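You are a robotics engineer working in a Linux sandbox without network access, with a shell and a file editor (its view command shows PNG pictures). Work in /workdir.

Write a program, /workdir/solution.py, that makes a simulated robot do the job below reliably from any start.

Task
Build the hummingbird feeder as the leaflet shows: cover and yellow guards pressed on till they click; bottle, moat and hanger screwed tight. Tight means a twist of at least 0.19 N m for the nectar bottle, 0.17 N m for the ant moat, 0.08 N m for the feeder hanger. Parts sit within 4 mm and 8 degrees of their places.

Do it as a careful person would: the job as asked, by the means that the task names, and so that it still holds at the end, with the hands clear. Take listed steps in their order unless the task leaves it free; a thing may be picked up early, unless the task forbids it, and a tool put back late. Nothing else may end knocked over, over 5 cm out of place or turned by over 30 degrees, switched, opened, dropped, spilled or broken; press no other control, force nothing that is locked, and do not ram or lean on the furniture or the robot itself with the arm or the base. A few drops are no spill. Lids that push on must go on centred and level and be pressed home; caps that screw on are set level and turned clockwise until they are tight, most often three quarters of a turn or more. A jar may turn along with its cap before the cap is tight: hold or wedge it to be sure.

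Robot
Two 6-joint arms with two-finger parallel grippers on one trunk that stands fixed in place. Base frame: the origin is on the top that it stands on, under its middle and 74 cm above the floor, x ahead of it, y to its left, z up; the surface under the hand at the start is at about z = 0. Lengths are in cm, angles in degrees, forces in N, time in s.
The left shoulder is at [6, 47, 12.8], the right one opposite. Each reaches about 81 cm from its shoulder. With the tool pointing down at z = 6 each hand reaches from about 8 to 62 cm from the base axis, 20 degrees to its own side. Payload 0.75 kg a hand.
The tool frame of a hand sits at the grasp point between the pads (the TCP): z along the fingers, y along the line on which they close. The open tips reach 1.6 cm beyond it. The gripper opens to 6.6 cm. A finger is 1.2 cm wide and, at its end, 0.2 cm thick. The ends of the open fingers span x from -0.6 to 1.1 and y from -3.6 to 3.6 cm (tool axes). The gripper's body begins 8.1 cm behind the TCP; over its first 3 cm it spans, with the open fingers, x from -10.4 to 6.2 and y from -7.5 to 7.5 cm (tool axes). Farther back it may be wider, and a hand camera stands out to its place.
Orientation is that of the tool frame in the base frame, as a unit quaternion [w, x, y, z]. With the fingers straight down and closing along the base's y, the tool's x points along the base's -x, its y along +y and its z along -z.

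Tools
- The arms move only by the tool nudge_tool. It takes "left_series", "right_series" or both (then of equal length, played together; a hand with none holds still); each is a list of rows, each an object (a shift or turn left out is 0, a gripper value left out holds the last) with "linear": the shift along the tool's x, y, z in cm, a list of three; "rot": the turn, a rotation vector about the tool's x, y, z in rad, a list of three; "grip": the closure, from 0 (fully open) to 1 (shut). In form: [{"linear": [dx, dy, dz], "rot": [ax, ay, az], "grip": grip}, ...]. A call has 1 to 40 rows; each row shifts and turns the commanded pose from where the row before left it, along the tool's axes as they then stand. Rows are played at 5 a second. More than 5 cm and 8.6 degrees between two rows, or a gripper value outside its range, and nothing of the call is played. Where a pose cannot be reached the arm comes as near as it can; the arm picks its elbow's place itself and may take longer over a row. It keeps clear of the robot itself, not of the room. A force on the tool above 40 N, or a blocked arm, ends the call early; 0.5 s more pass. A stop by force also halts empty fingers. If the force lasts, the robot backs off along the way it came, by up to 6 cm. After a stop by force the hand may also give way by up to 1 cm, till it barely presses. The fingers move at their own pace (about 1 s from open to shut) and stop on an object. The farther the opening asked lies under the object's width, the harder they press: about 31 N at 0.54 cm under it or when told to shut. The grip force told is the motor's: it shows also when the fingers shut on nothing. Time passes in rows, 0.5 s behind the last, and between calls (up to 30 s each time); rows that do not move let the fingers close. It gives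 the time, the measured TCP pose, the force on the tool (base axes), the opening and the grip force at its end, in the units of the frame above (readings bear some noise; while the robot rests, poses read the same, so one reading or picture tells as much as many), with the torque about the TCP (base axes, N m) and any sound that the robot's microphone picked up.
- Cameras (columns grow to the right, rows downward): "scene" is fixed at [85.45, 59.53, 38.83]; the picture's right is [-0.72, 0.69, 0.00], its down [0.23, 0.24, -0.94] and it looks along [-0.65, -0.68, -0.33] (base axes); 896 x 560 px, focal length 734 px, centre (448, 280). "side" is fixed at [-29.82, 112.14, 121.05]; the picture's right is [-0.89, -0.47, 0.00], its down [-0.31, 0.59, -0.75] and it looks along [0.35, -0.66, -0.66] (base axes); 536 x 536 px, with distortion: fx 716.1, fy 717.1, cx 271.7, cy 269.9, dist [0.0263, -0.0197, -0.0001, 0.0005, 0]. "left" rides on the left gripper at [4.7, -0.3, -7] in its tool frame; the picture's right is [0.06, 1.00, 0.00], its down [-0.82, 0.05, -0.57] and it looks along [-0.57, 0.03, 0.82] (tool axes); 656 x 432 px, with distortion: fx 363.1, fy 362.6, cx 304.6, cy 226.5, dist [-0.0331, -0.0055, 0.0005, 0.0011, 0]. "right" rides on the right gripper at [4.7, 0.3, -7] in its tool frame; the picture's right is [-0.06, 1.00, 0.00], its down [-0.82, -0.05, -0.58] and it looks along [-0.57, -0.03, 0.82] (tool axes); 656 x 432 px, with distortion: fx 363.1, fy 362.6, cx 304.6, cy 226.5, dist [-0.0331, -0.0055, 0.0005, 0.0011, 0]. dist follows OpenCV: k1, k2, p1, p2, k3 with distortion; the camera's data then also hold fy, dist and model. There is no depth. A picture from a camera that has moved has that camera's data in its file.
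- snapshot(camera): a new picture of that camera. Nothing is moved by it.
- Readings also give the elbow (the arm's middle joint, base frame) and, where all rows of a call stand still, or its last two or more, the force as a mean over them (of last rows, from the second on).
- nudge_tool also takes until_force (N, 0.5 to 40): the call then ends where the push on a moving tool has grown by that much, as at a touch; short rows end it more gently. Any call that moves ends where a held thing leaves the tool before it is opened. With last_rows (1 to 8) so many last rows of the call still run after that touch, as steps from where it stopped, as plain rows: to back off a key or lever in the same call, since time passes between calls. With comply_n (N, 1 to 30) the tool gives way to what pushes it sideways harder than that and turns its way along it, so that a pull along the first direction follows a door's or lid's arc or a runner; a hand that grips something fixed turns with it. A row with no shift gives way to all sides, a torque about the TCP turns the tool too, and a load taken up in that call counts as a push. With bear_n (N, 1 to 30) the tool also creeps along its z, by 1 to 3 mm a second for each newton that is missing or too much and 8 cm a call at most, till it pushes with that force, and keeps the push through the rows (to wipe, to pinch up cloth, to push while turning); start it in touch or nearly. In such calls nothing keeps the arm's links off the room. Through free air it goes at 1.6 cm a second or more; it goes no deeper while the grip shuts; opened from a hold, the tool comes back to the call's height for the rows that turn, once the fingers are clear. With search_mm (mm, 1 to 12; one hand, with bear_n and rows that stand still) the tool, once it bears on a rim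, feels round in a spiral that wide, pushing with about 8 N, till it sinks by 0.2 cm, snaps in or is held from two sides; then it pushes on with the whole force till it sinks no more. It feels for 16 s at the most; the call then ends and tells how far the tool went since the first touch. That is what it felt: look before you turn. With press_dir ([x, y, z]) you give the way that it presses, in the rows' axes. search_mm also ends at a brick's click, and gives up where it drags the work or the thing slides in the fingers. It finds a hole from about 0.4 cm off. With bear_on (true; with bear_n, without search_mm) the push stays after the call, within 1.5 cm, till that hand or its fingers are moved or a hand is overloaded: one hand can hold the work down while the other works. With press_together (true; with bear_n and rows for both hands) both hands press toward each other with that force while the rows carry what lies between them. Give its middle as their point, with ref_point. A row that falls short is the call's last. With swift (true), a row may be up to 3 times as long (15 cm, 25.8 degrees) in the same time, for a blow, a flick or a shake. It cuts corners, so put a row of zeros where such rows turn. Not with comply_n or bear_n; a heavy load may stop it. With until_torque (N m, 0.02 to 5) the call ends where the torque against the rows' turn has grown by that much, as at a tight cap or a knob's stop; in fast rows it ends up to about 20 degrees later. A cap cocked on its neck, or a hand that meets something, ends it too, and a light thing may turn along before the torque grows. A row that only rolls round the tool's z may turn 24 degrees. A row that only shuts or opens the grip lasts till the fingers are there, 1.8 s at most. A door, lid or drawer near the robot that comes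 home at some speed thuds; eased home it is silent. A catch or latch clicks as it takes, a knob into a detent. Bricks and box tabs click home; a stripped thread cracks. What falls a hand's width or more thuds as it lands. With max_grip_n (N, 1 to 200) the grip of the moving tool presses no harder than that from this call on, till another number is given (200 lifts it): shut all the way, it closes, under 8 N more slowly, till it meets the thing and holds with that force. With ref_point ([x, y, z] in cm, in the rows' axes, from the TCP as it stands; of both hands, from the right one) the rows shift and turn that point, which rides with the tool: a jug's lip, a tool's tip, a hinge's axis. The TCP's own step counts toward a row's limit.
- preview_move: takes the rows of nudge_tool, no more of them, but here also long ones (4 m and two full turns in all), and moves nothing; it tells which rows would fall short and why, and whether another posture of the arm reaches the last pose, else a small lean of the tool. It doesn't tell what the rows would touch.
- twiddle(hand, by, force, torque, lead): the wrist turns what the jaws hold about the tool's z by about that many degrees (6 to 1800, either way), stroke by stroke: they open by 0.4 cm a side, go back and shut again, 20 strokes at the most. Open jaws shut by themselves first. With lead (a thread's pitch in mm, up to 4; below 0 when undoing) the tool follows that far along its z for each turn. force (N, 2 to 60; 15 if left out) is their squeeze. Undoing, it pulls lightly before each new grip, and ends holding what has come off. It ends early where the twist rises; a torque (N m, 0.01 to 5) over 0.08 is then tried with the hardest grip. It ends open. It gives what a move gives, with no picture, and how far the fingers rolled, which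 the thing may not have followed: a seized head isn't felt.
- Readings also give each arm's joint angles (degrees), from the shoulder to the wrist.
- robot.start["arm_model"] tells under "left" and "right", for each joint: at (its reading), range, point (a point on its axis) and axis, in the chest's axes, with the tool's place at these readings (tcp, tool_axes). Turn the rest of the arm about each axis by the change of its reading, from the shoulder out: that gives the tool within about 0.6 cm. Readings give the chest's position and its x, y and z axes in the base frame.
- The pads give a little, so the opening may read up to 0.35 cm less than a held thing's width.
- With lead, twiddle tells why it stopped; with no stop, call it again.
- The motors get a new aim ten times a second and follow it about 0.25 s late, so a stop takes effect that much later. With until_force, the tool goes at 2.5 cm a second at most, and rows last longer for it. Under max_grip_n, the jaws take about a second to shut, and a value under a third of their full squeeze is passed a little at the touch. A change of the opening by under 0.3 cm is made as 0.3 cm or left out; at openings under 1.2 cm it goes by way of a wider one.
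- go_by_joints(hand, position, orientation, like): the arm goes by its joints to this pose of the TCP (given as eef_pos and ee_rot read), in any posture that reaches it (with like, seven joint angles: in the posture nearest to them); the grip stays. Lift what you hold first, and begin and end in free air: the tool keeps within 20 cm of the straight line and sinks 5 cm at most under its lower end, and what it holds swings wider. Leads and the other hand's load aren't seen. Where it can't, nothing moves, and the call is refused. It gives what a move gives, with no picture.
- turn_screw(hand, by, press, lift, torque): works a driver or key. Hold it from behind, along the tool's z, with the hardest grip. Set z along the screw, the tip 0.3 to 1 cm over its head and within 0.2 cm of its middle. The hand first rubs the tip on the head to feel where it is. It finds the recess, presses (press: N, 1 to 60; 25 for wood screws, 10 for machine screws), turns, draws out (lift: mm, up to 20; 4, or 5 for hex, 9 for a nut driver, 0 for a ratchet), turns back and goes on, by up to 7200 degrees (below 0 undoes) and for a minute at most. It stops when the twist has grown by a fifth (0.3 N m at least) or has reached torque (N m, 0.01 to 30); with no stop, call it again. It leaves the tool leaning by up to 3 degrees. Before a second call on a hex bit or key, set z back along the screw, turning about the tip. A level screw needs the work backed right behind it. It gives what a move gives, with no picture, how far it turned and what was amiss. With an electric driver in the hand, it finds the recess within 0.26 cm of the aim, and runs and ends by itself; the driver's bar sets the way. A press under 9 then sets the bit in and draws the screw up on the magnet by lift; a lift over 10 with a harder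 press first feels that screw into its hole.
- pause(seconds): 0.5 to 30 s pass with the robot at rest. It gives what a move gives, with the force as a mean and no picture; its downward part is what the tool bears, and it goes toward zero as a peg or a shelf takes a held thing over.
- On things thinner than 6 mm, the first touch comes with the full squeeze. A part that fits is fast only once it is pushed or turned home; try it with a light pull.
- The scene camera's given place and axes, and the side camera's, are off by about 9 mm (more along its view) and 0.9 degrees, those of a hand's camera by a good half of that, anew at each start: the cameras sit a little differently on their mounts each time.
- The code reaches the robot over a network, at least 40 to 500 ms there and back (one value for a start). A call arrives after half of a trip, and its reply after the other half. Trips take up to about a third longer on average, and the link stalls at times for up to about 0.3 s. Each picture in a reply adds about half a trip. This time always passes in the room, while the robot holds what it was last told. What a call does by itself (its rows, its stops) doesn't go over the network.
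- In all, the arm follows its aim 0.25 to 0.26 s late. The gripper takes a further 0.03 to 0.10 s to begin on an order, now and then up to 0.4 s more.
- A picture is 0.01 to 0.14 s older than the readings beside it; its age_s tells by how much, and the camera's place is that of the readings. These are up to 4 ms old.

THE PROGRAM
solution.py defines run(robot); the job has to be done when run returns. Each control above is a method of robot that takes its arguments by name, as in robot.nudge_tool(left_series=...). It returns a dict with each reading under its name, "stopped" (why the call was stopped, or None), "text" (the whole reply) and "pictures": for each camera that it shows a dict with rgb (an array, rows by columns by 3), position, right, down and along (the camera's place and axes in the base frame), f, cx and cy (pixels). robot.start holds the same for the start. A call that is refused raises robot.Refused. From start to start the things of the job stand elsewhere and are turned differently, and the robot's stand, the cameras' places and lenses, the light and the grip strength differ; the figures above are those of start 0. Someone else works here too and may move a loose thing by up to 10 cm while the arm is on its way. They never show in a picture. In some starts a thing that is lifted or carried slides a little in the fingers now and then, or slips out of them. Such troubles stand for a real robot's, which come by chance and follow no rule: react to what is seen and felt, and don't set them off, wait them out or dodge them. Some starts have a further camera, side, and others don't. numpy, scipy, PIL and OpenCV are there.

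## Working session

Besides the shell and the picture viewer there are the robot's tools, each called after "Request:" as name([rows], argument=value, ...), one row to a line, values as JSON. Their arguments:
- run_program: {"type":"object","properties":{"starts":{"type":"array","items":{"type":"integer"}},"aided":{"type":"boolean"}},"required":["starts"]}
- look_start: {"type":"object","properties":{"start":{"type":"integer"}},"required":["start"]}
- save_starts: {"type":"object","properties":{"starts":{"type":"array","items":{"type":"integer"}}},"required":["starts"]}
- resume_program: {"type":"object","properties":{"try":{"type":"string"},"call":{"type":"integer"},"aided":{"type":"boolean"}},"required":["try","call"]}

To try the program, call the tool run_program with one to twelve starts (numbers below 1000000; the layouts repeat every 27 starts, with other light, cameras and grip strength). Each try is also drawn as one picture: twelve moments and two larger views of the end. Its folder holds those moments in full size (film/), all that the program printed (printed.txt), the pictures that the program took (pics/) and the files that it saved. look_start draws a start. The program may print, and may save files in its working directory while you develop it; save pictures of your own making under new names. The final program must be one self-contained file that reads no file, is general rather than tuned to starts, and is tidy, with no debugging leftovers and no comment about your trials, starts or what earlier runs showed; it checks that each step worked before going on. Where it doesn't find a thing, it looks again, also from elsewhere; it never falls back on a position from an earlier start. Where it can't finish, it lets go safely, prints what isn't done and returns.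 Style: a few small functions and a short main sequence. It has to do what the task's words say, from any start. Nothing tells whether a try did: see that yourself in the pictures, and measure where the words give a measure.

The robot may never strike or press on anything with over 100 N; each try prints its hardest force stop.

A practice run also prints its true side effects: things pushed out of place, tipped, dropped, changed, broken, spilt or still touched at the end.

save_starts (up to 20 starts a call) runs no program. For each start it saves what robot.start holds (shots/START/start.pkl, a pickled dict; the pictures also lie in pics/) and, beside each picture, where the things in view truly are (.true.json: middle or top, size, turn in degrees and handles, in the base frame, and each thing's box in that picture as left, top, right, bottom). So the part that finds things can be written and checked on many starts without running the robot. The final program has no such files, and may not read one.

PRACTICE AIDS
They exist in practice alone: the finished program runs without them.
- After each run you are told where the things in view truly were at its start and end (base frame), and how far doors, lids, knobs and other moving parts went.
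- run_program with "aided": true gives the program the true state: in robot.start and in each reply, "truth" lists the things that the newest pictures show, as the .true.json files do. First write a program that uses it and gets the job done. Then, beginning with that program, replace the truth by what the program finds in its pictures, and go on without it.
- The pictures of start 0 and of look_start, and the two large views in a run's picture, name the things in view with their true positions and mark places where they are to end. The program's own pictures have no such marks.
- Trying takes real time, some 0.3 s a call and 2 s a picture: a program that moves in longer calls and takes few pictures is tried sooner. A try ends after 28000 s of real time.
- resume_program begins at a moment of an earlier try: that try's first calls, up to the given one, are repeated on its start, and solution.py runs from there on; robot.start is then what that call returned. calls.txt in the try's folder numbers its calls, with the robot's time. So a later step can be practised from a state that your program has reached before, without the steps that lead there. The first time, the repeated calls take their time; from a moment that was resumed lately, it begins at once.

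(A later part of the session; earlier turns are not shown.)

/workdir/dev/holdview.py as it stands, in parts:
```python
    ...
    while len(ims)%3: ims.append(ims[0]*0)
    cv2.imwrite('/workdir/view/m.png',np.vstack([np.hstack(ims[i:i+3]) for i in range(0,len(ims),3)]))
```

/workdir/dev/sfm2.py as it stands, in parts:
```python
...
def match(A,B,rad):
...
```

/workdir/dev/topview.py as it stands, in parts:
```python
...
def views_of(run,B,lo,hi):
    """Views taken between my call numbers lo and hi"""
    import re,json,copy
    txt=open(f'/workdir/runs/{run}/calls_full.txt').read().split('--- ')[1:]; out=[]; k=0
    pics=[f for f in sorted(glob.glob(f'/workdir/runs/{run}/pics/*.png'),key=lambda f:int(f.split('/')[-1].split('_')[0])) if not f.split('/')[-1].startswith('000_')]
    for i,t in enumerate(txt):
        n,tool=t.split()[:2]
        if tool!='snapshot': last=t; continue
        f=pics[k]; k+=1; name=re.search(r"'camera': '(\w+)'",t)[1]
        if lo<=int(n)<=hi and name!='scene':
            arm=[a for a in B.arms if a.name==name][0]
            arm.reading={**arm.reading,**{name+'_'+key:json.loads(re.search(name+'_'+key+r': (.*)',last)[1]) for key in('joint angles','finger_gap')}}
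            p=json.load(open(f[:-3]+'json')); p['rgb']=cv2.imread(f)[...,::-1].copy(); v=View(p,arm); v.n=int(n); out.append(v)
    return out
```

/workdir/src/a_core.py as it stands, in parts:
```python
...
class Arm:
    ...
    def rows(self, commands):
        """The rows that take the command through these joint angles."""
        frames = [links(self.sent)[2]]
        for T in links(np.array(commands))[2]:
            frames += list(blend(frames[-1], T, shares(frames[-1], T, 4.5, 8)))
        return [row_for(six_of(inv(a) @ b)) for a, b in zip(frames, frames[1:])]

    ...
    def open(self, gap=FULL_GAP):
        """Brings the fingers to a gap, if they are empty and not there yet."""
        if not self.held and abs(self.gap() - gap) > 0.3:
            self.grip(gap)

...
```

Request:
run_program(starts=[108,109,110,111,112,113,114,115,116,118,119,120])

```text
start 108: the program ran to its end; ended at 1212 s after 991 calls; force stops 0; side effects: none; picture: runs/036_start108/film.png
truly, at the start (base frame, cm): feeder basin middle [29.5, -3.5, 1.5], turned -90.0 degrees; perch ring middle [28.4, -23.7, 0.8], turned -83.0 degrees; plastic flower middle [8.8, -0.9, 0.8], turned -61.0 degrees; plastic flower middle [30.2, 23.9, 1.5], turned -89.0 degrees; plastic flower middle [21.9, 16.1, 1.5], turned 48.0 degrees; plastic flower middle [12.1, -7.6, 0.8], turned 31.0 degrees; feeder cover middle [44.5, -14.0, 1.6], turned -90.0 degrees; bee guard middle [36.4, 37.3, 0.8], turned 127.0 degrees; bee guard middle [24.3, 28.4, 1.5], turned -4.0 degrees; bee guard middle [19.1, 3.7, 0.8], turned 107.0 degrees; bee guard middle [39.4, -4.5, 0.8], turned -81.0 degrees; nectar bottle middle [50.5, 16.2, 2.7], turned -98.0 degrees; ant moat middle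 [39.5, 21.2, 2.7], turned -90.0 degrees; feeder hanger middle [48.3, 2.8, 1.1], turned 153.0 degrees; flower board middle [26.7, 20.6, 0.8], turned -89.0 degrees; bottle board middle [39.5, 20.0, 1.2], turned -90.0 degrees
truly, at the end (base frame, cm): feeder basin middle [29.1, -3.8, 1.5], turned -90.0 degrees; perch ring middle [29.1, -4.0, 1.5], turned -47.0 degrees; plastic flower middle [24.2, -3.8, 4.4], turned -61.0 degrees; plastic flower middle [34.2, -3.9, 4.4], turned 134.0 degrees; plastic flower middle [29.3, 1.1, 4.4], turned 45.0 degrees; plastic flower middle [29.1, -8.8, 4.4], turned 14.0 degrees; feeder cover middle [29.1, -3.8, 4.0], turned -46.0 degrees; bee guard middle [29.0, -8.8, 5.6], turned 32.0 degrees; bee guard middle [29.3, 1.1, 5.6], turned -29.0 degrees; bee guard middle [24.1, -3.7, 5.6], turned 93.0 degrees; bee guard middle [34.1, -4.0, 5.6], turned -79.0 degrees; nectar bottle middle [29.1, -3.8, 10.3], turned 84.0 degrees; ant moat middle [29.1, -3.9, 17.9], turned -125.0 degrees; feeder hanger middle [29.1, -3.9, 20.9], turned 87.0 degrees; flower board middle [26.6, 20.6, 0.8], turned -89.0 degrees; bottle board middle [39.5, 20.0, 1.2], turned -90.0 degrees
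Trouble: the perch ring is not where it was.
The feeder is built.

start 109: the program ran to its end; ended at 3445 s after 2471 calls; force stops 0; side effects: none; picture: runs/036_start109/film.png
truly, at the start (base frame, cm): feeder basin middle [27.2, -13.3, 1.5], turned -91.0 degrees; perch ring middle [28.1, -33.2, 0.8], turned -89.0 degrees; plastic flower middle [18.9, 20.7, 0.8], turned -163.0 degrees; plastic flower middle [30.5, 14.3, 1.5], turned -90.0 degrees; plastic flower middle [26.6, 22.9, 1.5], turned 32.0 degrees; plastic flower middle [37.9, -6.9, 0.8], turned 76.0 degrees; feeder cover middle [44.5, -24.0, 1.6], turned -90.0 degrees; bee guard middle [9.7, -1.9, 0.8], turned -109.0 degrees; bee guard middle [28.6, -3.5, 0.8], turned -95.0 degrees; bee guard middle [11.8, -11.7, 0.8], turned 131.0 degrees; bee guard middle [34.6, 13.3, 0.8], turned -152.0 degrees; nectar bottle middle [20.9, 33.3, 2.7], turned 42.0 degrees; ant moat middle [41.5, 11.7, 2.7], turned -91.0 degrees; feeder hanger middle [47.6, 21.6, 1.1], turned 160.0 degrees; flower board middle [27.0, 11.0, 0.8], turned -90.0 degrees; bottle board middle [41.5, 10.5, 1.2], turned -91.0 degrees
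truly, at the end (base frame, cm): feeder basin middle [27.0, -12.7, 1.5], turned -97.0 degrees; perch ring middle [27.1, -12.7, 1.5], turned -52.0 degrees; plastic flower middle [22.1, -12.0, 4.4], turned 159.0 degrees; plastic flower middle [32.0, -13.3, 4.4], turned -128.0 degrees; plastic flower middle [27.7, -7.7, 4.4], turned -23.0 degrees; plastic flower middle [26.4, -17.6, 4.4], turned 83.0 degrees; feeder cover middle [27.0, -12.7, 4.0], turned -53.0 degrees; bee guard middle [27.7, -7.7, 5.6], turned -135.0 degrees; bee guard middle [26.4, -17.6, 5.6], turned -95.0 degrees; bee guard middle [22.1, -12.0, 5.6], turned 116.0 degrees; bee guard middle [32.0, -13.3, 5.6], turned -75.0 degrees; nectar bottle middle [27.0, -12.7, 10.3], turned 122.0 degrees; ant moat middle [27.0, -12.7, 17.9], turned -87.0 degrees; feeder hanger middle [27.0, -12.7, 20.9], turned 60.0 degrees; flower board middle [27.0, 11.0, 0.8], turned -90.0 degrees
Trouble: the bee guard is not where it was.
Trouble: the bee guard is not where it was.
Trouble: the bee guard is not where it was.
Trouble: the bee guard is not where it was.
Trouble: the bee guard is not where it was.
Trouble: the bee guard is not where it was.
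Trouble: the bee guard is not where it was.
Trouble: the bee guard is not where it was.
Trouble: the bee guard is not where it was.
Trouble: the bee guard is not where it was.
Trouble: the bee guard is not where it was.
Trouble: the bee guard is not where it was.
Trouble: the bee guard is not where it was.
Trouble: the bee guard is not where it was.
Trouble: the bee guard is not where it was.
The feeder is built.

start 110: the program ran to its end; ended at 1590 s after 1332 calls; force stops 0; side effects: none; picture: runs/036_start110/film.png
truly, at the start (base frame, cm): feeder basin middle [29.5, -3.5, 1.5], turned -90.0 degrees; perch ring middle [28.0, -24.5, 0.8], turned -71.0 degrees; plastic flower middle [8.3, 1.1, 0.8], turned 159.0 degrees; plastic flower middle [30.5, 24.3, 1.5], turned -90.0 degrees; plastic flower middle [24.3, 10.0, 1.5], turned 45.0 degrees; plastic flower middle [25.0, 16.1, 1.5], turned 121.0 degrees; feeder cover middle [44.5, -14.0, 1.6], turned -90.0 degrees; bee guard middle [22.6, 39.8, 0.8], turned -154.0 degrees; bee guard middle [41.9, -4.3, 0.8], turned -127.0 degrees; bee guard middle [22.0, 24.1, 1.5], turned -117.0 degrees; bee guard middle [29.7, 37.2, 0.8], turned -80.0 degrees; nectar bottle middle [49.3, 3.1, 2.7], turned 81.0 degrees; ant moat middle [40.0, 19.1, 2.7], turned -93.0 degrees; feeder hanger middle [14.1, -7.9, 1.1], turned -54.0 degrees; bottle board middle [39.9, 17.9, 1.2], turned -93.0 degrees; flower board middle [27.0, 21.0, 0.8], turned -90.0 degrees
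truly, at the end (base frame, cm): feeder basin middle [28.4, -3.1, 1.5], turned -98.0 degrees; perch ring middle [28.4, -3.0, 1.5], turned 27.0 degrees; plastic flower middle [23.7, -1.4, 4.4], turned 143.0 degrees; plastic flower middle [30.0, 1.7, 4.4], turned -111.0 degrees; plastic flower middle [26.8, -7.8, 4.4], turned 26.0 degrees; plastic flower middle [33.1, -4.6, 4.4], turned 101.0 degrees; feeder cover middle [28.4, -3.1, 4.0], turned -64.0 degrees; bee guard middle [30.0, 1.7, 5.6], turned 94.0 degrees; bee guard middle [26.8, -7.8, 5.6], turned -123.0 degrees; bee guard middle [23.7, -1.4, 5.6], turned -143.0 degrees; bee guard middle [33.1, -4.7, 5.6], turned -5.0 degrees; nectar bottle middle [28.4, -3.1, 10.3], turned 152.0 degrees; ant moat middle [28.4, -3.1, 17.9], turned -118.0 degrees; feeder hanger middle [28.4, -3.1, 20.9], turned 164.0 degrees; flower board middle [26.9, 21.1, 0.8], turned -90.0 degrees; bottle board middle [39.9, 17.9, 1.2], turned -93.0 degrees
Trouble: the perch ring is not where it was.
Trouble: the perch ring does not sit right.
Trouble: the perch ring does not go on.
The feeder is built.

start 111: the program ran to its end; ended at 1335 s after 908 calls; force stops 0; side effects: none; picture: runs/036_start111/film.png
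truly, at the start (base frame, cm): feeder basin middle [22.0, -2.9, 1.5], turned -71.0 degrees; perch ring middle [25.5, -24.3, 0.8], turned -98.0 degrees; plastic flower middle [17.6, 18.7, 1.5], turned -168.0 degrees; plastic flower middle [25.5, 23.8, 1.5], turned -88.0 degrees; plastic flower middle [26.6, 12.4, 1.5], turned 167.0 degrees; plastic flower middle [22.5, 42.0, 0.8], turned -148.0 degrees; feeder cover middle [39.5, -14.0, 1.6], turned -90.0 degrees; bee guard middle [8.5, 17.1, 0.8], turned -124.0 degrees; bee guard middle [4.6, 24.4, 0.8], turned 162.0 degrees; bee guard middle [45.2, 9.3, 0.8], turned -64.0 degrees; bee guard middle [22.2, 29.2, 1.5], turned 138.0 degrees; nectar bottle middle [38.2, 2.2, 2.7], turned -101.0 degrees; ant moat middle [36.7, 21.9, 2.7], turned -81.0 degrees; feeder hanger middle [36.2, 37.9, 1.1], turned 2.0 degrees; bottle board middle [36.8, 20.7, 1.2], turned -81.0 degrees; flower board middle [22.1, 20.4, 0.8], turned -88.0 degrees
truly, at the end (base frame, cm): feeder basin middle [21.6, -2.5, 1.5], turned -68.0 degrees; perch ring middle [21.6, -2.5, 1.5], turned -64.0 degrees; plastic flower middle [26.3, -4.2, 4.4], turned -157.0 degrees; plastic flower middle [16.9, -0.9, 4.4], turned -94.0 degrees; plastic flower middle [20.0, -7.3, 4.4], turned 156.0 degrees; plastic flower middle [23.2, 2.2, 4.4], turned 117.0 degrees; feeder cover middle [21.6, -2.5, 4.0], turned -65.0 degrees; bee guard middle [23.2, 2.2, 5.6], turned -98.0 degrees; bee guard middle [16.9, -0.9, 5.6], turned -173.0 degrees; bee guard middle [26.3, -4.2, 5.6], turned -86.0 degrees; bee guard middle [19.9, -7.2, 5.6], turned 4.0 degrees; nectar bottle middle [21.6, -2.5, 10.3], turned 128.0 degrees; ant moat middle [21.6, -2.5, 17.9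], turned -119.0 degrees; feeder hanger middle [21.6, -2.5, 20.9], turned -45.0 degrees; flower board middle [22.0, 20.5, 0.8], turned -88.0 degrees; bottle board middle [36.8, 20.7, 1.2], turned -81.0 degrees
The feeder is built.

start 112: the program ran to its end; ended at 1427 s after 1103 calls; force stops 0; side effects: none; picture: runs/036_start112/film.png
truly, at the start (base frame, cm): feeder basin middle [29.5, -3.5, 1.5], turned -90.0 degrees; perch ring middle [31.1, -23.0, 0.8], turned -74.0 degrees; plastic flower middle [10.9, 22.5, 0.8], turned -173.0 degrees; plastic flower middle [30.8, 24.9, 1.5], turned -90.0 degrees; plastic flower middle [16.7, -5.8, 0.8], turned -83.0 degrees; plastic flower middle [50.7, 1.9, 0.8], turned 94.0 degrees; feeder cover middle [44.5, -14.0, 1.6], turned -90.0 degrees; bee guard middle [14.9, 8.3, 0.8], turned 60.0 degrees; bee guard middle [48.6, 32.3, 0.8], turned -157.0 degrees; bee guard middle [18.9, 4.6, 0.8], turned -82.0 degrees; bee guard middle [46.2, 2.6, 0.8], turned -82.0 degrees; nectar bottle middle [41.0, 11.5, 7.4], turned -90.0 degrees; ant moat middle [41.0, 20.2, 2.7], turned -90.0 degrees; feeder hanger middle [48.6, 14.3, 1.1], turned 43.0 degrees; flower board middle [27.3, 21.6, 0.8], turned -90.0 degrees; bottle board middle [41.0, 19.0, 1.2], turned -90.0 degrees
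truly, at the end (base frame, cm): feeder basin middle [28.2, -2.1, 1.5], turned -100.0 degrees; perch ring middle [28.3, -2.0, 1.5], turned -56.0 degrees; plastic flower middle [33.1, -3.2, 4.4], turned 75.0 degrees; plastic flower middle [29.3, 2.7, 4.4], turned -91.0 degrees; plastic flower middle [23.4, -1.0, 4.4], turned -117.0 degrees; plastic flower middle [27.1, -7.0, 4.4], turned 62.0 degrees; feeder cover middle [28.2, -2.1, 4.0], turned -58.0 degrees; bee guard middle [23.4, -1.0, 5.6], turned 60.0 degrees; bee guard middle [27.1, -7.0, 5.6], turned 137.0 degrees; bee guard middle [29.3, 2.8, 5.6], turned -78.0 degrees; bee guard middle [33.1, -3.2, 5.6], turned -110.0 degrees; nectar bottle middle [28.2, -2.1, 10.3], turned -129.0 degrees; ant moat middle [28.2, -2.1, 17.9], turned -126.0 degrees; feeder hanger middle [28.2, -2.1, 20.9], turned -77.0 degrees; flower board middle [27.1, 21.7, 0.8], turned -89.0 degrees; bottle board middle [40.9, 19.1, 1.2], turned -90.0 degrees
Trouble: stopped in row 3 (left hand): the held thing left the tool; the commanded pose is now the measured one.
Trouble: stopped (left hand): the held thing left the tool; the commanded pose is now the measured one.
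The feeder is built.

start 113: the program ran to its end; ended at 1345 s after 971 calls; force stops 0; side effects: none; picture: runs/036_start113/film.png
truly, at the start (base frame, cm): feeder basin middle [27.5, -13.6, 1.5], turned -95.0 degrees; perch ring middle [28.4, -33.2, 0.8], turned -86.0 degrees; plastic flower middle [18.9, 13.4, 1.1], turned -82.0 degrees; plastic flower middle [30.5, 14.3, 1.5], turned -90.0 degrees; plastic flower middle [38.7, -11.6, 0.8], turned 71.0 degrees; plastic flower middle [27.4, 4.0, 1.5], turned 50.0 degrees; feeder cover middle [44.5, -24.0, 1.6], turned -90.0 degrees; bee guard middle [7.3, -9.0, 0.8], turned 64.0 degrees; bee guard middle [14.5, 11.0, 0.8], turned -59.0 degrees; bee guard middle [49.3, 11.9, 0.8], turned 85.0 degrees; bee guard middle [12.6, -14.7, 0.8], turned 130.0 degrees; nectar bottle middle [50.6, 2.9, 2.7], turned 1.0 degrees; ant moat middle [41.4, 9.4, 2.7], turned -92.0 degrees; feeder hanger middle [40.8, 27.5, 1.1], turned 59.0 degrees; flower board middle [27.0, 11.0, 0.8], turned -90.0 degrees; bottle board middle [41.3, 8.2, 1.2], turned -92.0 degrees
truly, at the end (base frame, cm): feeder basin middle [26.3, -14.2, 1.5], turned -94.0 degrees; perch ring middle [26.2, -14.2, 1.5], turned -50.0 degrees; plastic flower middle [25.8, -19.2, 4.4], turned 25.0 degrees; plastic flower middle [21.4, -13.8, 4.4], turned -79.0 degrees; plastic flower middle [31.3, -14.6, 4.4], turned 55.0 degrees; plastic flower middle [26.8, -9.3, 4.4], turned 39.0 degrees; feeder cover middle [26.3, -14.2, 4.0], turned -50.0 degrees; bee guard middle [26.7, -9.2, 5.6], turned 23.0 degrees; bee guard middle [25.8, -19.2, 5.6], turned -81.0 degrees; bee guard middle [31.3, -14.7, 5.6], turned 73.0 degrees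; bee guard middle [21.3, -13.7, 5.6], turned 116.0 degrees; nectar bottle middle [26.3, -14.2, 10.3], turned -129.0 degrees; ant moat middle [26.3, -14.2, 17.9], turned -88.0 degrees; feeder hanger middle [26.3, -14.2, 20.9], turned 75.0 degrees; flower board middle [27.1, 11.2, 0.8], turned -90.0 degrees
The feeder is built.

start 114: the program ran to its end; ended at 1387 s after 1137 calls; force stops 0; side effects: none; picture: runs/036_start114/film.png
truly, at the start (base frame, cm): feeder basin middle [27.3, -2.4, 1.5], turned -97.0 degrees; perch ring middle [29.1, -27.4, 0.8], turned -82.0 degrees; plastic flower middle [12.2, 8.6, 0.8], turned -148.0 degrees; plastic flower middle [30.5, 24.3, 1.5], turned -90.0 degrees; plastic flower middle [31.3, 10.2, 1.5], turned 58.0 degrees; plastic flower middle [22.5, 21.2, 1.5], turned 133.0 degrees; feeder cover middle [44.5, -14.0, 1.6], turned -90.0 degrees; bee guard middle [39.3, 34.5, 0.8], turned -151.0 degrees; bee guard middle [44.2, 33.8, 0.8], turned 135.0 degrees; bee guard middle [22.8, 10.1, 1.5], turned -21.0 degrees; bee guard middle [17.5, 27.3, 0.8], turned 22.0 degrees; nectar bottle middle [45.0, 9.0, 7.4], turned -153.0 degrees; ant moat middle [42.2, 19.7, 2.7], turned -91.0 degrees; feeder hanger middle [23.0, 41.0, 1.1], turned -31.0 degrees; flower board middle [27.0, 21.0, 0.8], turned -90.0 degrees; bottle board middle [42.2, 18.5, 1.2], turned -91.0 degrees
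truly, at the end (base frame, cm): feeder basin middle [26.3, -1.9, 1.5], turned -93.0 degrees; perch ring middle [26.3, -1.9, 1.5], turned -61.0 degrees; plastic flower middle [24.8, -6.6, 4.4], turned -169.0 degrees; plastic flower middle [31.0, -3.4, 4.4], turned -80.0 degrees; plastic flower middle [27.8, 2.8, 4.4], turned 27.0 degrees; plastic flower middle [21.5, -0.4, 4.4], turned 150.0 degrees; feeder cover middle [26.3, -1.9, 4.0], turned -62.0 degrees; bee guard middle [31.1, -3.4, 5.6], turned -165.0 degrees; bee guard middle [27.8, 2.9, 5.6], turned 90.0 degrees; bee guard middle [24.8, -6.7, 5.6], turned -30.0 degrees; bee guard middle [21.5, -0.4, 5.6], turned 1.0 degrees; nectar bottle middle [26.3, -1.9, 10.3], turned -178.0 degrees; ant moat middle [26.3, -1.9, 17.9], turned -135.0 degrees; feeder hanger middle [26.3, -1.9, 20.9], turned 39.0 degrees; flower board middle [26.8, 21.2, 0.8], turned -90.0 degrees; bottle board middle [42.1, 18.5, 1.2], turned -92.0 degrees
Trouble: the perch ring does not sit right.
The feeder is built.

start 115: the program ran to its end; ended at 1654 s after 1169 calls; force stops 0; side effects: none; picture: runs/036_start115/film.png
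truly, at the start (base frame, cm): feeder basin middle [28.4, -3.1, 1.5], turned -94.0 degrees; perch ring middle [31.8, -24.6, 0.8], turned -98.0 degrees; plastic flower middle [50.0, 35.9, 0.8], turned -42.0 degrees; plastic flower middle [29.9, 26.1, 1.5], turned -85.0 degrees; plastic flower middle [10.1, 21.1, 0.8], turned -125.0 degrees; plastic flower middle [33.0, 43.6, 0.8], turned 68.0 degrees; feeder cover middle [44.5, -14.0, 1.6], turned -90.0 degrees; bee guard middle [50.9, 26.4, 0.8], turned 138.0 degrees; bee guard middle [15.2, 29.7, 0.8], turned 127.0 degrees; bee guard middle [10.2, 2.2, 0.8], turned 85.0 degrees; bee guard middle [40.7, -4.2, 0.8], turned -73.0 degrees; nectar bottle middle [40.6, -0.9, 2.7], turned -115.0 degrees; ant moat middle [40.9, 19.7, 2.7], turned -85.0 degrees; feeder hanger middle [42.7, 29.2, 1.8], turned 22.0 degrees; flower board middle [26.7, 22.5, 0.8], turned -85.0 degrees; bottle board middle [41.0, 18.5, 1.2], turned -85.0 degrees
truly, at the end (base frame, cm): feeder basin middle [27.0, -3.0, 1.5], turned -96.0 degrees; perch ring middle [27.0, -3.1, 1.5], turned -51.0 degrees; plastic flower middle [31.9, -3.6, 4.4], turned -66.0 degrees; plastic flower middle [26.4, -7.9, 4.4], turned -156.0 degrees; plastic flower middle [27.5, 1.9, 4.4], turned -97.0 degrees; plastic flower middle [22.0, -2.4, 4.4], turned 39.0 degrees; feeder cover middle [27.0, -3.0, 4.0], turned -52.0 degrees; bee guard middle [27.5, 2.0, 5.6], turned 91.0 degrees; bee guard middle [26.4, -8.0, 5.6], turned 14.0 degrees; bee guard middle [22.0, -2.4, 5.6], turned 70.0 degrees; bee guard middle [31.9, -3.6, 5.6], turned -85.0 degrees; nectar bottle middle [27.0, -3.0, 10.3], turned -12.0 degrees; ant moat middle [27.0, -3.0, 17.9], turned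 -115.0 degrees; feeder hanger middle [27.0, -3.0, 20.9], turned -42.0 degrees; flower board middle [26.6, 22.8, 0.8], turned -85.0 degrees; bottle board middle [41.0, 18.5, 1.2], turned -85.0 degrees
Trouble: the perch ring does not sit right.
Trouble: the perch ring does not sit right.
The feeder is built.

start 116: the program ran to its end; ended at 2002 s after 1954 calls; force stops 0; side effects: none; picture: runs/036_start116/film.png
truly, at the start (base frame, cm): feeder basin middle [27.5, -10.0, 1.5], turned -74.0 degrees; perch ring middle [27.8, -31.0, 0.8], turned -106.0 degrees; plastic flower middle [16.8, 13.0, 0.8], turned 93.0 degrees; plastic flower middle [30.5, 19.3, 1.5], turned -90.0 degrees; plastic flower middle [11.3, 15.1, 0.8], turned -57.0 degrees; plastic flower middle [49.5, 1.5, 0.8], turned -162.0 degrees; feeder cover middle [44.5, -19.0, 1.6], turned -90.0 degrees; bee guard middle [12.9, 1.6, 0.8], turned 83.0 degrees; bee guard middle [20.6, 0.8, 0.8], turned 40.0 degrees; bee guard middle [27.6, 32.7, 0.8], turned -85.0 degrees; bee guard middle [48.9, 9.4, 0.8], turned 19.0 degrees; nectar bottle middle [38.1, 29.0, 2.7], turned 128.0 degrees; ant moat middle [41.0, 15.2, 2.7], turned -90.0 degrees; feeder hanger middle [41.2, -5.6, 1.1], turned -33.0 degrees; flower board middle [27.0, 16.0, 0.8], turned -90.0 degrees; bottle board middle [41.0, 14.0, 1.2], turned -90.0 degrees
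truly, at the end (base frame, cm): feeder basin middle [27.3, -10.4, 1.5], turned -79.0 degrees; perch ring middle [27.3, -10.4, 1.5], turned -72.0 degrees; plastic flower middle [24.9, -14.8, 4.4], turned 64.0 degrees; plastic flower middle [29.7, -6.1, 4.4], turned -118.0 degrees; plastic flower middle [22.9, -8.1, 4.4], turned -46.0 degrees; plastic flower middle [31.6, -12.9, 4.4], turned 142.0 degrees; feeder cover middle [27.3, -10.5, 4.0], turned -74.0 degrees; bee guard middle [22.9, -8.0, 5.6], turned 68.0 degrees; bee guard middle [24.8, -14.8, 5.6], turned 15.0 degrees; bee guard middle [34.5, -10.1, 0.8], turned 94.0 degrees; bee guard middle [29.7, -6.1, 5.6], turned -18.0 degrees; nectar bottle middle [38.1, 29.0, 2.7], turned 128.0 degrees; ant moat middle [41.0, 15.2, 2.7], turned -90.0 degrees; feeder hanger middle [41.2, -5.6, 1.1], turned -33.0 degrees; flower board middle [27.0, 16.1, 0.8], turned -90.0 degrees; bottle board middle [41.0, 14.0, 1.2], turned -90.0 degrees
Trouble: the bee guard does not sit right.
Trouble: the bee guard is not to be found.
Trouble: the bee guard is not to be found.
Trouble: the bee guard is not to be found.
Trouble: the bee guard is not to be found.
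Trouble: the bee guard is not to be found.
Trouble: the bee guard is not to be found.
Trouble: the bee guard is not to be found.
Trouble: the bee guard is not to be found.
Trouble: the bee guard is not to be found.
Trouble: the bee guard is not to be found.
Trouble: the bee guard is not to be found.
Trouble: the bee guard is not to be found.
Trouble: the bee guard is not to be found.
Trouble: the bee guard is not to be found.
Trouble: the bee guard is not to be found.
Not done: bee guard, nectar bottle, ant moat, hanger.

start 118: the program ran to its end; ended at 1168 s after 909 calls; force stops 0; side effects: none; picture: runs/036_start118/film.png
truly, at the start (base frame, cm): feeder basin middle [27.3, -4.1, 1.5], turned -87.0 degrees; perch ring middle [28.6, -26.1, 0.8], turned -86.0 degrees; plastic flower middle [8.3, 19.7, 0.8], turned -22.0 degrees; plastic flower middle [30.5, 23.6, 1.5], turned -87.0 degrees; plastic flower middle [27.6, 6.4, 0.8], turned 148.0 degrees; plastic flower middle [14.3, 20.9, 0.8], turned -161.0 degrees; feeder cover middle [44.5, -14.0, 1.6], turned -90.0 degrees; bee guard middle [50.8, 36.0, 0.8], turned 58.0 degrees; bee guard middle [27.5, 39.7, 0.8], turned -119.0 degrees; bee guard middle [10.5, 7.4, 0.8], turned 81.0 degrees; bee guard middle [48.1, 27.6, 0.8], turned -59.0 degrees; nectar bottle middle [48.5, 9.9, 2.7], turned -10.0 degrees; ant moat middle [41.0, 20.2, 2.7], turned -90.0 degrees; feeder hanger middle [37.9, 33.0, 1.1], turned 143.0 degrees; bottle board middle [41.0, 19.0, 1.2], turned -90.0 degrees; flower board middle [27.2, 20.1, 0.8], turned -87.0 degrees
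truly, at the end (base frame, cm): feeder basin middle [27.3, -4.2, 1.5], turned -87.0 degrees; perch ring middle [27.3, -4.2, 1.5], turned -57.0 degrees; plastic flower middle [26.2, -9.1, 4.4], turned -98.0 degrees; plastic flower middle [22.4, -3.2, 4.4], turned -84.0 degrees; plastic flower middle [32.2, -5.2, 4.4], turned -177.0 degrees; plastic flower middle [28.3, 0.7, 4.4], turned -148.0 degrees; feeder cover middle [27.3, -4.2, 4.0], turned -57.0 degrees; bee guard middle [32.2, -5.3, 5.6], turned 21.0 degrees; bee guard middle [26.2, -9.1, 5.6], turned 55.0 degrees; bee guard middle [22.4, -3.2, 5.6], turned 65.0 degrees; bee guard middle [28.3, 0.7, 5.6], turned -112.0 degrees; nectar bottle middle [27.3, -4.2, 10.3], turned 102.0 degrees; ant moat middle [27.3, -4.2, 17.9], turned -120.0 degrees; feeder hanger middle [27.3, -4.2, 20.9], turned 24.0 degrees; flower board middle [27.1, 20.1, 0.8], turned -86.0 degrees; bottle board middle [41.0, 19.0, 1.2], turned -90.0 degrees
The feeder is built.

start 119: the program ran to its end; ended at 1329 s after 887 calls; force stops 0; side effects: none; picture: runs/036_start119/film.png
truly, at the start (base frame, cm): feeder basin middle [27.5, -6.2, 1.5], turned -92.0 degrees; perch ring middle [27.4, -28.6, 0.8], turned -101.0 degrees; plastic flower middle [24.7, 32.1, 0.8], turned -173.0 degrees; plastic flower middle [30.5, 19.3, 1.5], turned -90.0 degrees; plastic flower middle [46.8, -2.2, 0.8], turned 171.0 degrees; plastic flower middle [23.9, 23.8, 1.5], turned 73.0 degrees; feeder cover middle [44.5, -19.0, 1.6], turned -90.0 degrees; bee guard middle [16.6, 8.8, 0.8], turned -176.0 degrees; bee guard middle [48.7, 17.7, 0.8], turned 144.0 degrees; bee guard middle [37.1, -4.0, 0.8], turned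 164.0 degrees; bee guard middle [34.5, 21.9, 0.8], turned 137.0 degrees; nectar bottle middle [50.5, 6.2, 4.6], turned -101.0 degrees; ant moat middle [41.0, 15.2, 2.7], turned -90.0 degrees; feeder hanger middle [43.0, 31.7, 1.1], turned -15.0 degrees; flower board middle [27.0, 16.0, 0.8], turned -90.0 degrees; bottle board middle [41.0, 14.0, 1.2], turned -90.0 degrees
truly, at the end (base frame, cm): feeder basin middle [27.1, -6.4, 1.5], turned -94.0 degrees; perch ring middle [27.1, -6.5, 1.5], turned -70.0 degrees; plastic flower middle [31.6, -8.6, 4.4], turned 4.0 degrees; plastic flower middle [22.6, -4.2, 4.4], turned -101.0 degrees; plastic flower middle [24.9, -10.9, 4.4], turned -163.0 degrees; plastic flower middle [29.3, -2.0, 4.4], turned 63.0 degrees; feeder cover middle [27.1, -6.4, 4.0], turned -71.0 degrees; bee guard middle [22.6, -4.2, 5.6], turned -178.0 degrees; bee guard middle [29.3, -1.9, 5.6], turned 120.0 degrees; bee guard middle [31.6, -8.6, 5.6], turned 152.0 degrees; bee guard middle [24.9, -10.9, 5.6], turned 44.0 degrees; nectar bottle middle [27.1, -6.4, 10.3], turned -166.0 degrees; ant moat middle [27.1, -6.4, 17.9], turned -101.0 degrees; feeder hanger middle [27.1, -6.4, 20.9], turned -73.0 degrees; flower board middle [27.0, 16.1, 0.8], turned -90.0 degrees; bottle board middle [41.0, 14.0, 1.2], turned -90.0 degrees
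The feeder is built.

start 120: the program ran to its end; ended at 1180 s after 902 calls; force stops 0; side effects: none; picture: runs/036_start120/film.png
truly, at the start (base frame, cm): feeder basin middle [28.5, -6.1, 1.5], turned -85.0 degrees; perch ring middle [30.8, -26.8, 0.8], turned -91.0 degrees; plastic flower middle [21.9, 40.6, 0.8], turned 46.0 degrees; plastic flower middle [30.5, 24.3, 1.5], turned -90.0 degrees; plastic flower middle [31.2, 5.1, 0.8], turned 176.0 degrees; plastic flower middle [43.0, 36.5, 0.8], turned 29.0 degrees; feeder cover middle [44.5, -14.0, 1.6], turned -90.0 degrees; bee guard middle [24.8, 5.4, 0.8], turned 42.0 degrees; bee guard middle [39.3, 2.2, 0.8], turned -135.0 degrees; bee guard middle [47.3, 7.9, 0.8], turned -78.0 degrees; bee guard middle [48.7, 28.5, 0.8], turned 160.0 degrees; nectar bottle middle [10.1, 9.7, 2.7], turned -7.0 degrees; ant moat middle [40.5, 19.0, 2.7], turned -92.0 degrees; feeder hanger middle [49.6, 21.2, 1.1], turned -48.0 degrees; bottle board middle [40.5, 17.8, 1.2], turned -92.0 degrees; flower board middle [27.0, 21.0, 0.8], turned -90.0 degrees
truly, at the end (base frame, cm): feeder basin middle [28.1, -5.4, 1.5], turned -81.0 degrees; perch ring middle [28.1, -5.4, 1.5], turned -53.0 degrees; plastic flower middle [27.3, -10.3, 4.4], turned 161.0 degrees; plastic flower middle [29.0, -0.5, 4.4], turned -88.0 degrees; plastic flower middle [33.1, -6.1, 4.4], turned -176.0 degrees; plastic flower middle [23.2, -4.6, 4.4], turned -23.0 degrees; feeder cover middle [28.1, -5.4, 4.0], turned -55.0 degrees; bee guard middle [23.2, -4.5, 5.6], turned 37.0 degrees; bee guard middle [27.3, -10.3, 5.6], turned -120.0 degrees; bee guard middle [33.1, -6.2, 5.6], turned -90.0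 degrees; bee guard middle [29.0, -0.4, 5.6], turned 127.0 degrees; nectar bottle middle [28.1, -5.4, 10.3], turned 133.0 degrees; ant moat middle [28.1, -5.4, 17.9], turned 43.0 degrees; feeder hanger middle [28.1, -5.4, 20.9], turned -36.0 degrees; flower board middle [27.0, 21.1, 0.8], turned -90.0 degrees; bottle board middle [40.5, 17.8, 1.2], turned -92.0 degrees
The feeder is built.
```

```bash
cd /workdir; cmp solution.py built_036.py && echo same; ls runs/036_start116 runs/036_start116/film; ls runs/036_start116/pics | wc -l; sed -n 1,4p runs/036_start116/calls.txt | cut -c1-220; grep -n "heard\|stopped" runs/036_start116/calls.txt | cut -c1-160 | head
```

```text
same
runs/036_start116:
calls.txt
film
film.png
pics
printed.txt
solution.py

runs/036_start116/film:
00_0s.png
01_45s.png
02_118s.png
03_184s.png
04_285s.png
05_437s.png
06_705s.png
07_875s.png
08_1079s.png
09_1331s.png
10_1637s.png
11_2002s.png
1126
1 2.4 s go_by_joints
2 4.1 s go_by_joints
3 5.1 s pause
4 5.2 s snapshot
```

View /workdir/runs/036_start116/film.png

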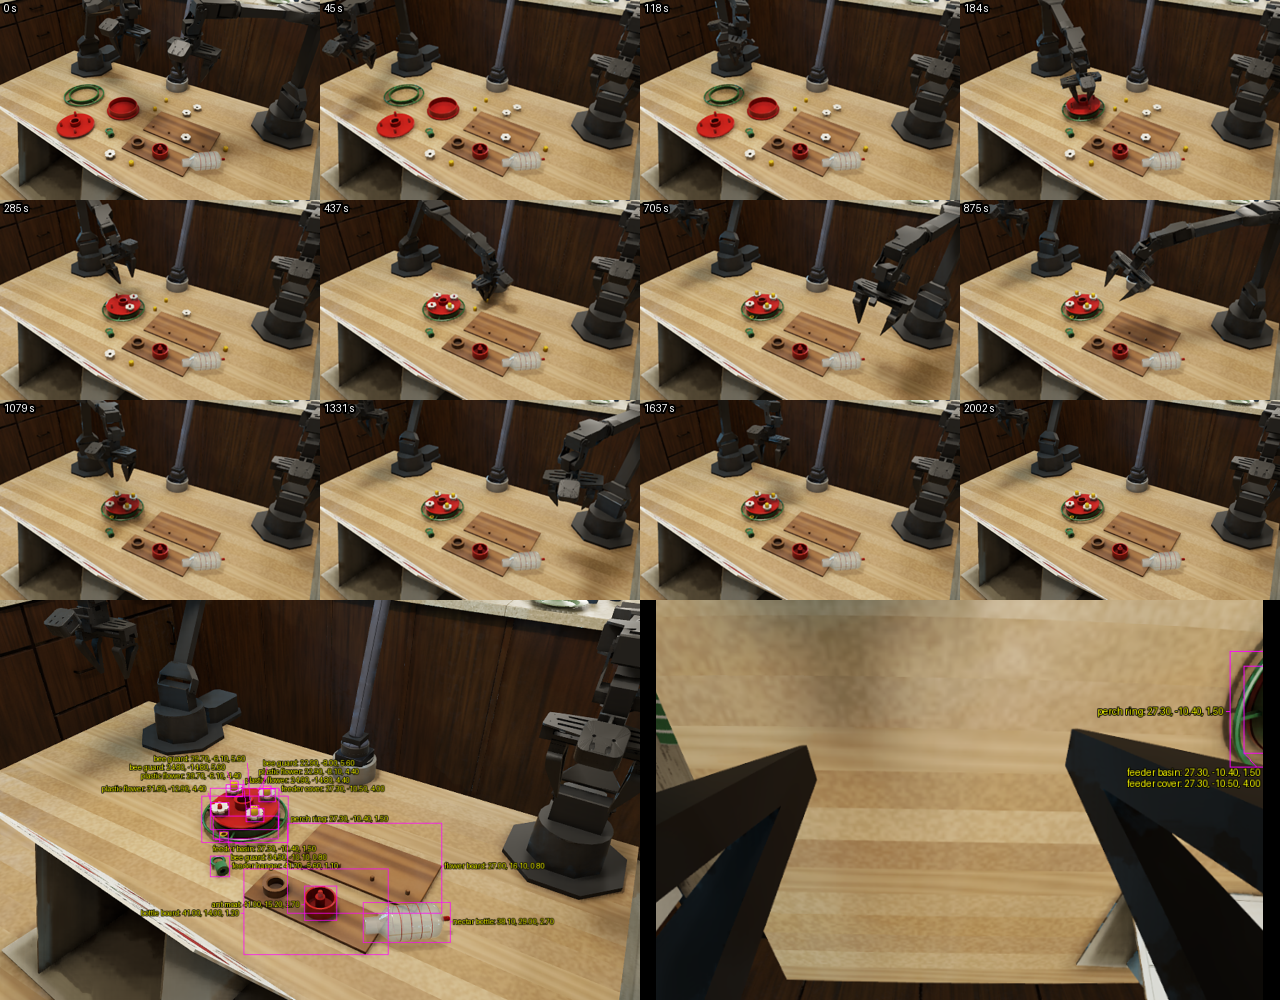

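```bash
cd /workdir; python3 - <<'E'
import json,glob,cv2,numpy as np
def pics(run):
    calls=[l.split() for l in open(f'runs/{run}/calls.txt')]; snaps=[c for c in calls if c[3]=='snapshot']
    fs=[f for f in sorted(glob.glob(f'runs/{run}/pics/*.png'),key=lambda f:int(f.split('/')[-1].split('_')[0])) if not f.split('/')[-1].startswith('000_')]
    return calls,list(zip(snaps,fs))
calls,P=pics('036_start116'); print(len(P))
print(''.join({'go_by_joints':'G','pause':'','snapshot':f'S{int(float(c[1]))} ','nudge_tool':'n','preview_move':'P'}[c[3]] for c in calls if 480<float(c[1])<660))
E
```

```text
559
nS481 nS484 GGS487 nnnnnnnnnGnS502 GS505 GGS510 GGS514 nPGS519 nnnnnS525 nS527 GGGS534 nnnnnS540 nnnnnS548 nnnnnnnnS557 nnnnnnnnnnnnnnGnGS580 GGS584 GGGGS590 GS593 GS595 GS597 GS601 GS603 GS606 GS608 GS611 GS614 GS619 GS622 GS625 GGS629 GS631 GS633 GS636 GS639 GS642 GS644 GS647 GS650 GS652 GS658 G
```

```bash
cd /workdir; python3 - <<'E'
calls=[l.split() for l in open('runs/036_start109/calls.txt')]
print(''.join({'go_by_joints':'G','pause':'','snapshot':f'S{int(float(c[1]))} ','nudge_tool':'n','preview_move':'P'}[c[3]] for c in calls if 560<float(c[1])<960))
E
```

```text
nnS563 nS566 GS570 nnnnS578 nnnnS585 nnnnnnS595 nnnnnnnS605 nnnnnnnnnnnGnS625 GS629 GS632 GGS638 nPGGS645 GGnGGS655 GS658 GS662 GS665 GS669 GS673 GS676 GS680 GS684 GS687 GS694 GS697 GS702 GGS707 GS710 GS713 GS717 GS721 GS724 GS728 GS732 GS735 GS739 GS745 GS749 GS753 GS758 GS762 GS766 GGS773 GGS779 nPGGS788 nnnnS795 nS798 GGS804 nnnnnnnnnnnnnGnGS831 GGS836 GGS841 GGGS847 nPGGS856 GGnGGS865 GS869 GS872 GS875 GS879 GS883 GS886 GS890 GS897 GS901 GS904 GS909 GGS914 GS917 GS921 GS924 GS928 GS932 GS935 GS939 GS946 GS950 GS953 GS958 
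```

```bash
cd /workdir; cat > tools/snaps.py <<'E'
"""tools/snaps.py RUN t1,t2,.. [RUN t..]: montage of the pictures taken at these robot times"""
import sys,glob,cv2,numpy as np
ims=[]
for run,ts in zip(sys.argv[1::2],sys.argv[2::2]):
    snaps=[float(c[1]) for c in (l.split() for l in open(f'/workdir/runs/{run}/calls.txt')) if c[3]=='snapshot']
    fs=[f for f in sorted(glob.glob(f'/workdir/runs/{run}/pics/*.png'),key=lambda f:int(f.split('/')[-1].split('_')[0])) if not f.split('/')[-1].startswith('000_')]
    for t in ts.split(','):
        im=cv2.resize(cv2.imread(fs[int(np.argmin(np.abs(np.array(snaps)-float(t)-.5)))]),(394,259),interpolation=cv2.INTER_AREA)
        cv2.putText(im,f'{run[9:]} {t}s',(4,16),0,.55,(255,255,0),2); ims.append(im)
ims+=[ims[0]*0]*(-len(ims)%3)
cv2.imwrite('/workdir/view/m.png',np.vstack([np.hstack(ims[i:i+3]) for i in range(0,len(ims),3)]))
E
python3 tools/snaps.py 036_start116 525,534,548,557,580,584 036_start109 632,638,645
```

```text
(no output)
```

View /workdir/view/m.png

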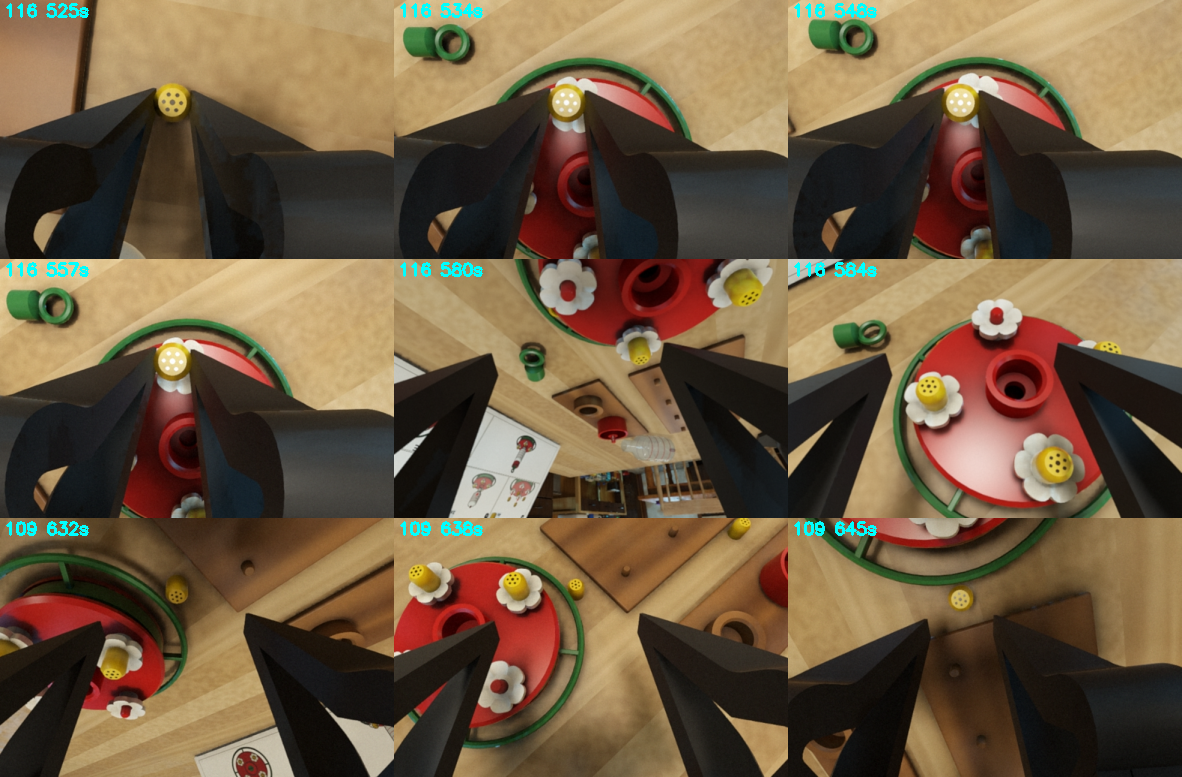

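```bash
cd /workdir; cat > /tmp/t.py <<'E'
import re,glob,numpy as np,collections
R=collections.defaultdict(list)
for f in sorted(glob.glob('/workdir/runs/03[35]_start*/log.txt')):
    n={'flower':0,'bee':0}; kind=None; base=[]; rows=[]
    for l in open(f):
        if l.startswith('plan'): kind=l.split()[1]; first=True
        m=re.match(r'  goal ERR .* y(-?\d+)',l)
        if m and kind in n: rows.append((kind,n[kind],int(m[1]),first)); first=False
        m=re.match(r'SEEN (flower|bee)',l)
        if m: n[m[1]]+=1
    b=np.median([r[2] for r in rows if r[0]=='flower'] or [0])
    for k,i,y,first in rows: R[k,min(i,3),first].append(int(y-b))
for k in sorted(R): print(k,R[k])
E
python3 /tmp/t.py; grep -h "SEEN perch" runs/03[35]_start*/log.txt | sed 's/  */ /g; s/\[ /[/g; s/ \]/]/g' | cut -c17-90
```

```text
('bee', 0, True) [0, 0, 0, 0, 0, 1, 0, 0, 0, 1, 0, 0, 0, 0, 1, 0, 0, 0, 0, 0, 0, 0, 0]
('bee', 1, False) [1, 0, 0, 0, 0, 0, 0, -1, -1, -1, 0]
('bee', 1, True) [0, 0, 0, 0, 0, 0, 0, 0, 0, -1, 0, 0, 0, 0, 0, 1, 0, -1, 0, 0, 0, 0, 0, 0]
('bee', 2, False) [0, 0, 0, 0, 0, 0, 2, 3, 2, 1, 2, 1, 3, 2, 2, 2, 2]
('bee', 2, True) [0, 1, -1, 0, 0, 0, 0, 1, 2, 2, 0, 2, 0, 0, 1, 0, 1, 1, 0, 0, 0, 1, 1, 0, 0, 0]
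('bee', 3, False) [7, 4, 6, 7, 4, 5, 3, 4, 3, 0, 0, 1, 0, -4, 0, -2]
('bee', 3, True) [-1, 5, -2, 0, 0, 0, 4, 0, -1, 0, 0, 0, 0, 3, 0, 0, -1, 0, 4, 2, 0, 3, -1, 0]
('flower', 0, True) [0, 0, 0, -1, 0, 0, 1, 0, 0, 0, 0, 0, 0, 0, 0, 0, 0, -1, 0, 0, 0, 0, 0, 0]
('flower', 1, False) [0, 1, 0, 0]
('flower', 1, True) [0, 0, 0, 0, 0, 0, 0, 0, 0, 0, 0, 0, 1, 0, 0, 1, 0, 0, 0, 0, 0, 0, -1, 0]
('flower', 2, True) [0, 0, 0, 3, 0, 0, 0, 0, 0, 0, 0, 0, 0, 0, 0, 0, 0, 0, 0, 0, 0, 0, 0, 0]
('flower', 3, False) [0, 0]
('flower', 3, True) [0, 0, 0, 1, 0, 0, 0, 0, 0, 0, 1, 0, 0, 0, 0, 0, 1, 0, 0, 1, 0, 0, 1]
0.47 [-0.24 0.04 0.03] 0.00 ERR [-0.21 -0.25 -0.02] t0 y0
0.54 [-0.07 -0.03 0.01] 0.00 ERR [0.31 0.26 -0.04] t0 y0
0.56 [0. -0.45 0.03] 0.00 ERR [-0.66 0.15 -0.02] t0 y0
0.63 [0.49 0.35 0.04] 0.00 ERR [-0.09 0.16 -0.01] t0 y0
0.40 [-0. -0.14 0.01] 0.00 ERR [-0.35 0.13 -0.04] t0 y0
0.49 [0.06 0.09 0.05] 0.00 ERR [0.58 -0.02 -0.] t0 y0
0.51 [0.02 -0.06 -0.] 0.00 ERR [0.25 0.27 -0.05] t0 y0
0.55 [-0.04 0.19 0.02] 0.00 ERR [0.03 -0.09 -0.03] t0 y0
0.64 [-0.04 0.16 1.49] 12.68 ERR [0.15 0.1 0.12] t13 y0
0.75 [-0.02 0.11 0.04] 0.00 ERR [0.22 0.12 -0.01] t0 y0
0.43 [0.08 0.32 0.02] 0.00 ERR [-0.23 0.08 -0.03] t0 y0
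0.48 [0.12 0.03 -0.02] 0.00 ERR [0.47 0.17 -0.07] t0 y0
0.59 [-0.13 0.42 0.01] 0.00 ERR [0.21 0.37 -0.04] t0 y0
0.48 [0.05 0.05 0.06] 0.00 ERR [-0.15 -0.28 0.01] t0 y0
0.48 [0.18 0.01 -0.01] 0.00 ERR [-0.14 -0.06 -0.06] t0 y0
0.53 [-0.24 -0.11 0.02] 0.00 ERR [0.09 0.23 -0.03] t0 y0
0.55 [-0.05 -0.39 0.01] 0.00 ERR [-0.48 0.52 -0.04] t0 y0
0.51 [-0.14 -0.34 0.02] 0.00 ERR [0.55 -0.28 -0.03] t0 y0
0.44 [0.14 0.13 0.05] 0.00 ERR [0.47 0.11 0.] t0 y0
0.44 [0.03 0.07 0.02] 0.00 ERR [-0.33 0.25 -0.03] t0 y0
0.56 [-0.06 0.13 0.04] 0.00 ERR [-0.04 0.2 -0.01] t0 y0
0.55 [0.32 0.08 0.01] 0.00 ERR [0.2 0.29 -0.04] t0 y0
0.52 [-0.18 0.28 0.02] 0.00 ERR [0. 0.02 -0.03] t0 y0
0.40 [-0.01 0.19 0.01] 0.00 ERR [0.16 0.02 -0.04] t0 y0
0.48 [0.11 0.34 0.02] 0.00 ERR [-0.24 0.21 -0.03] t0 y0
```

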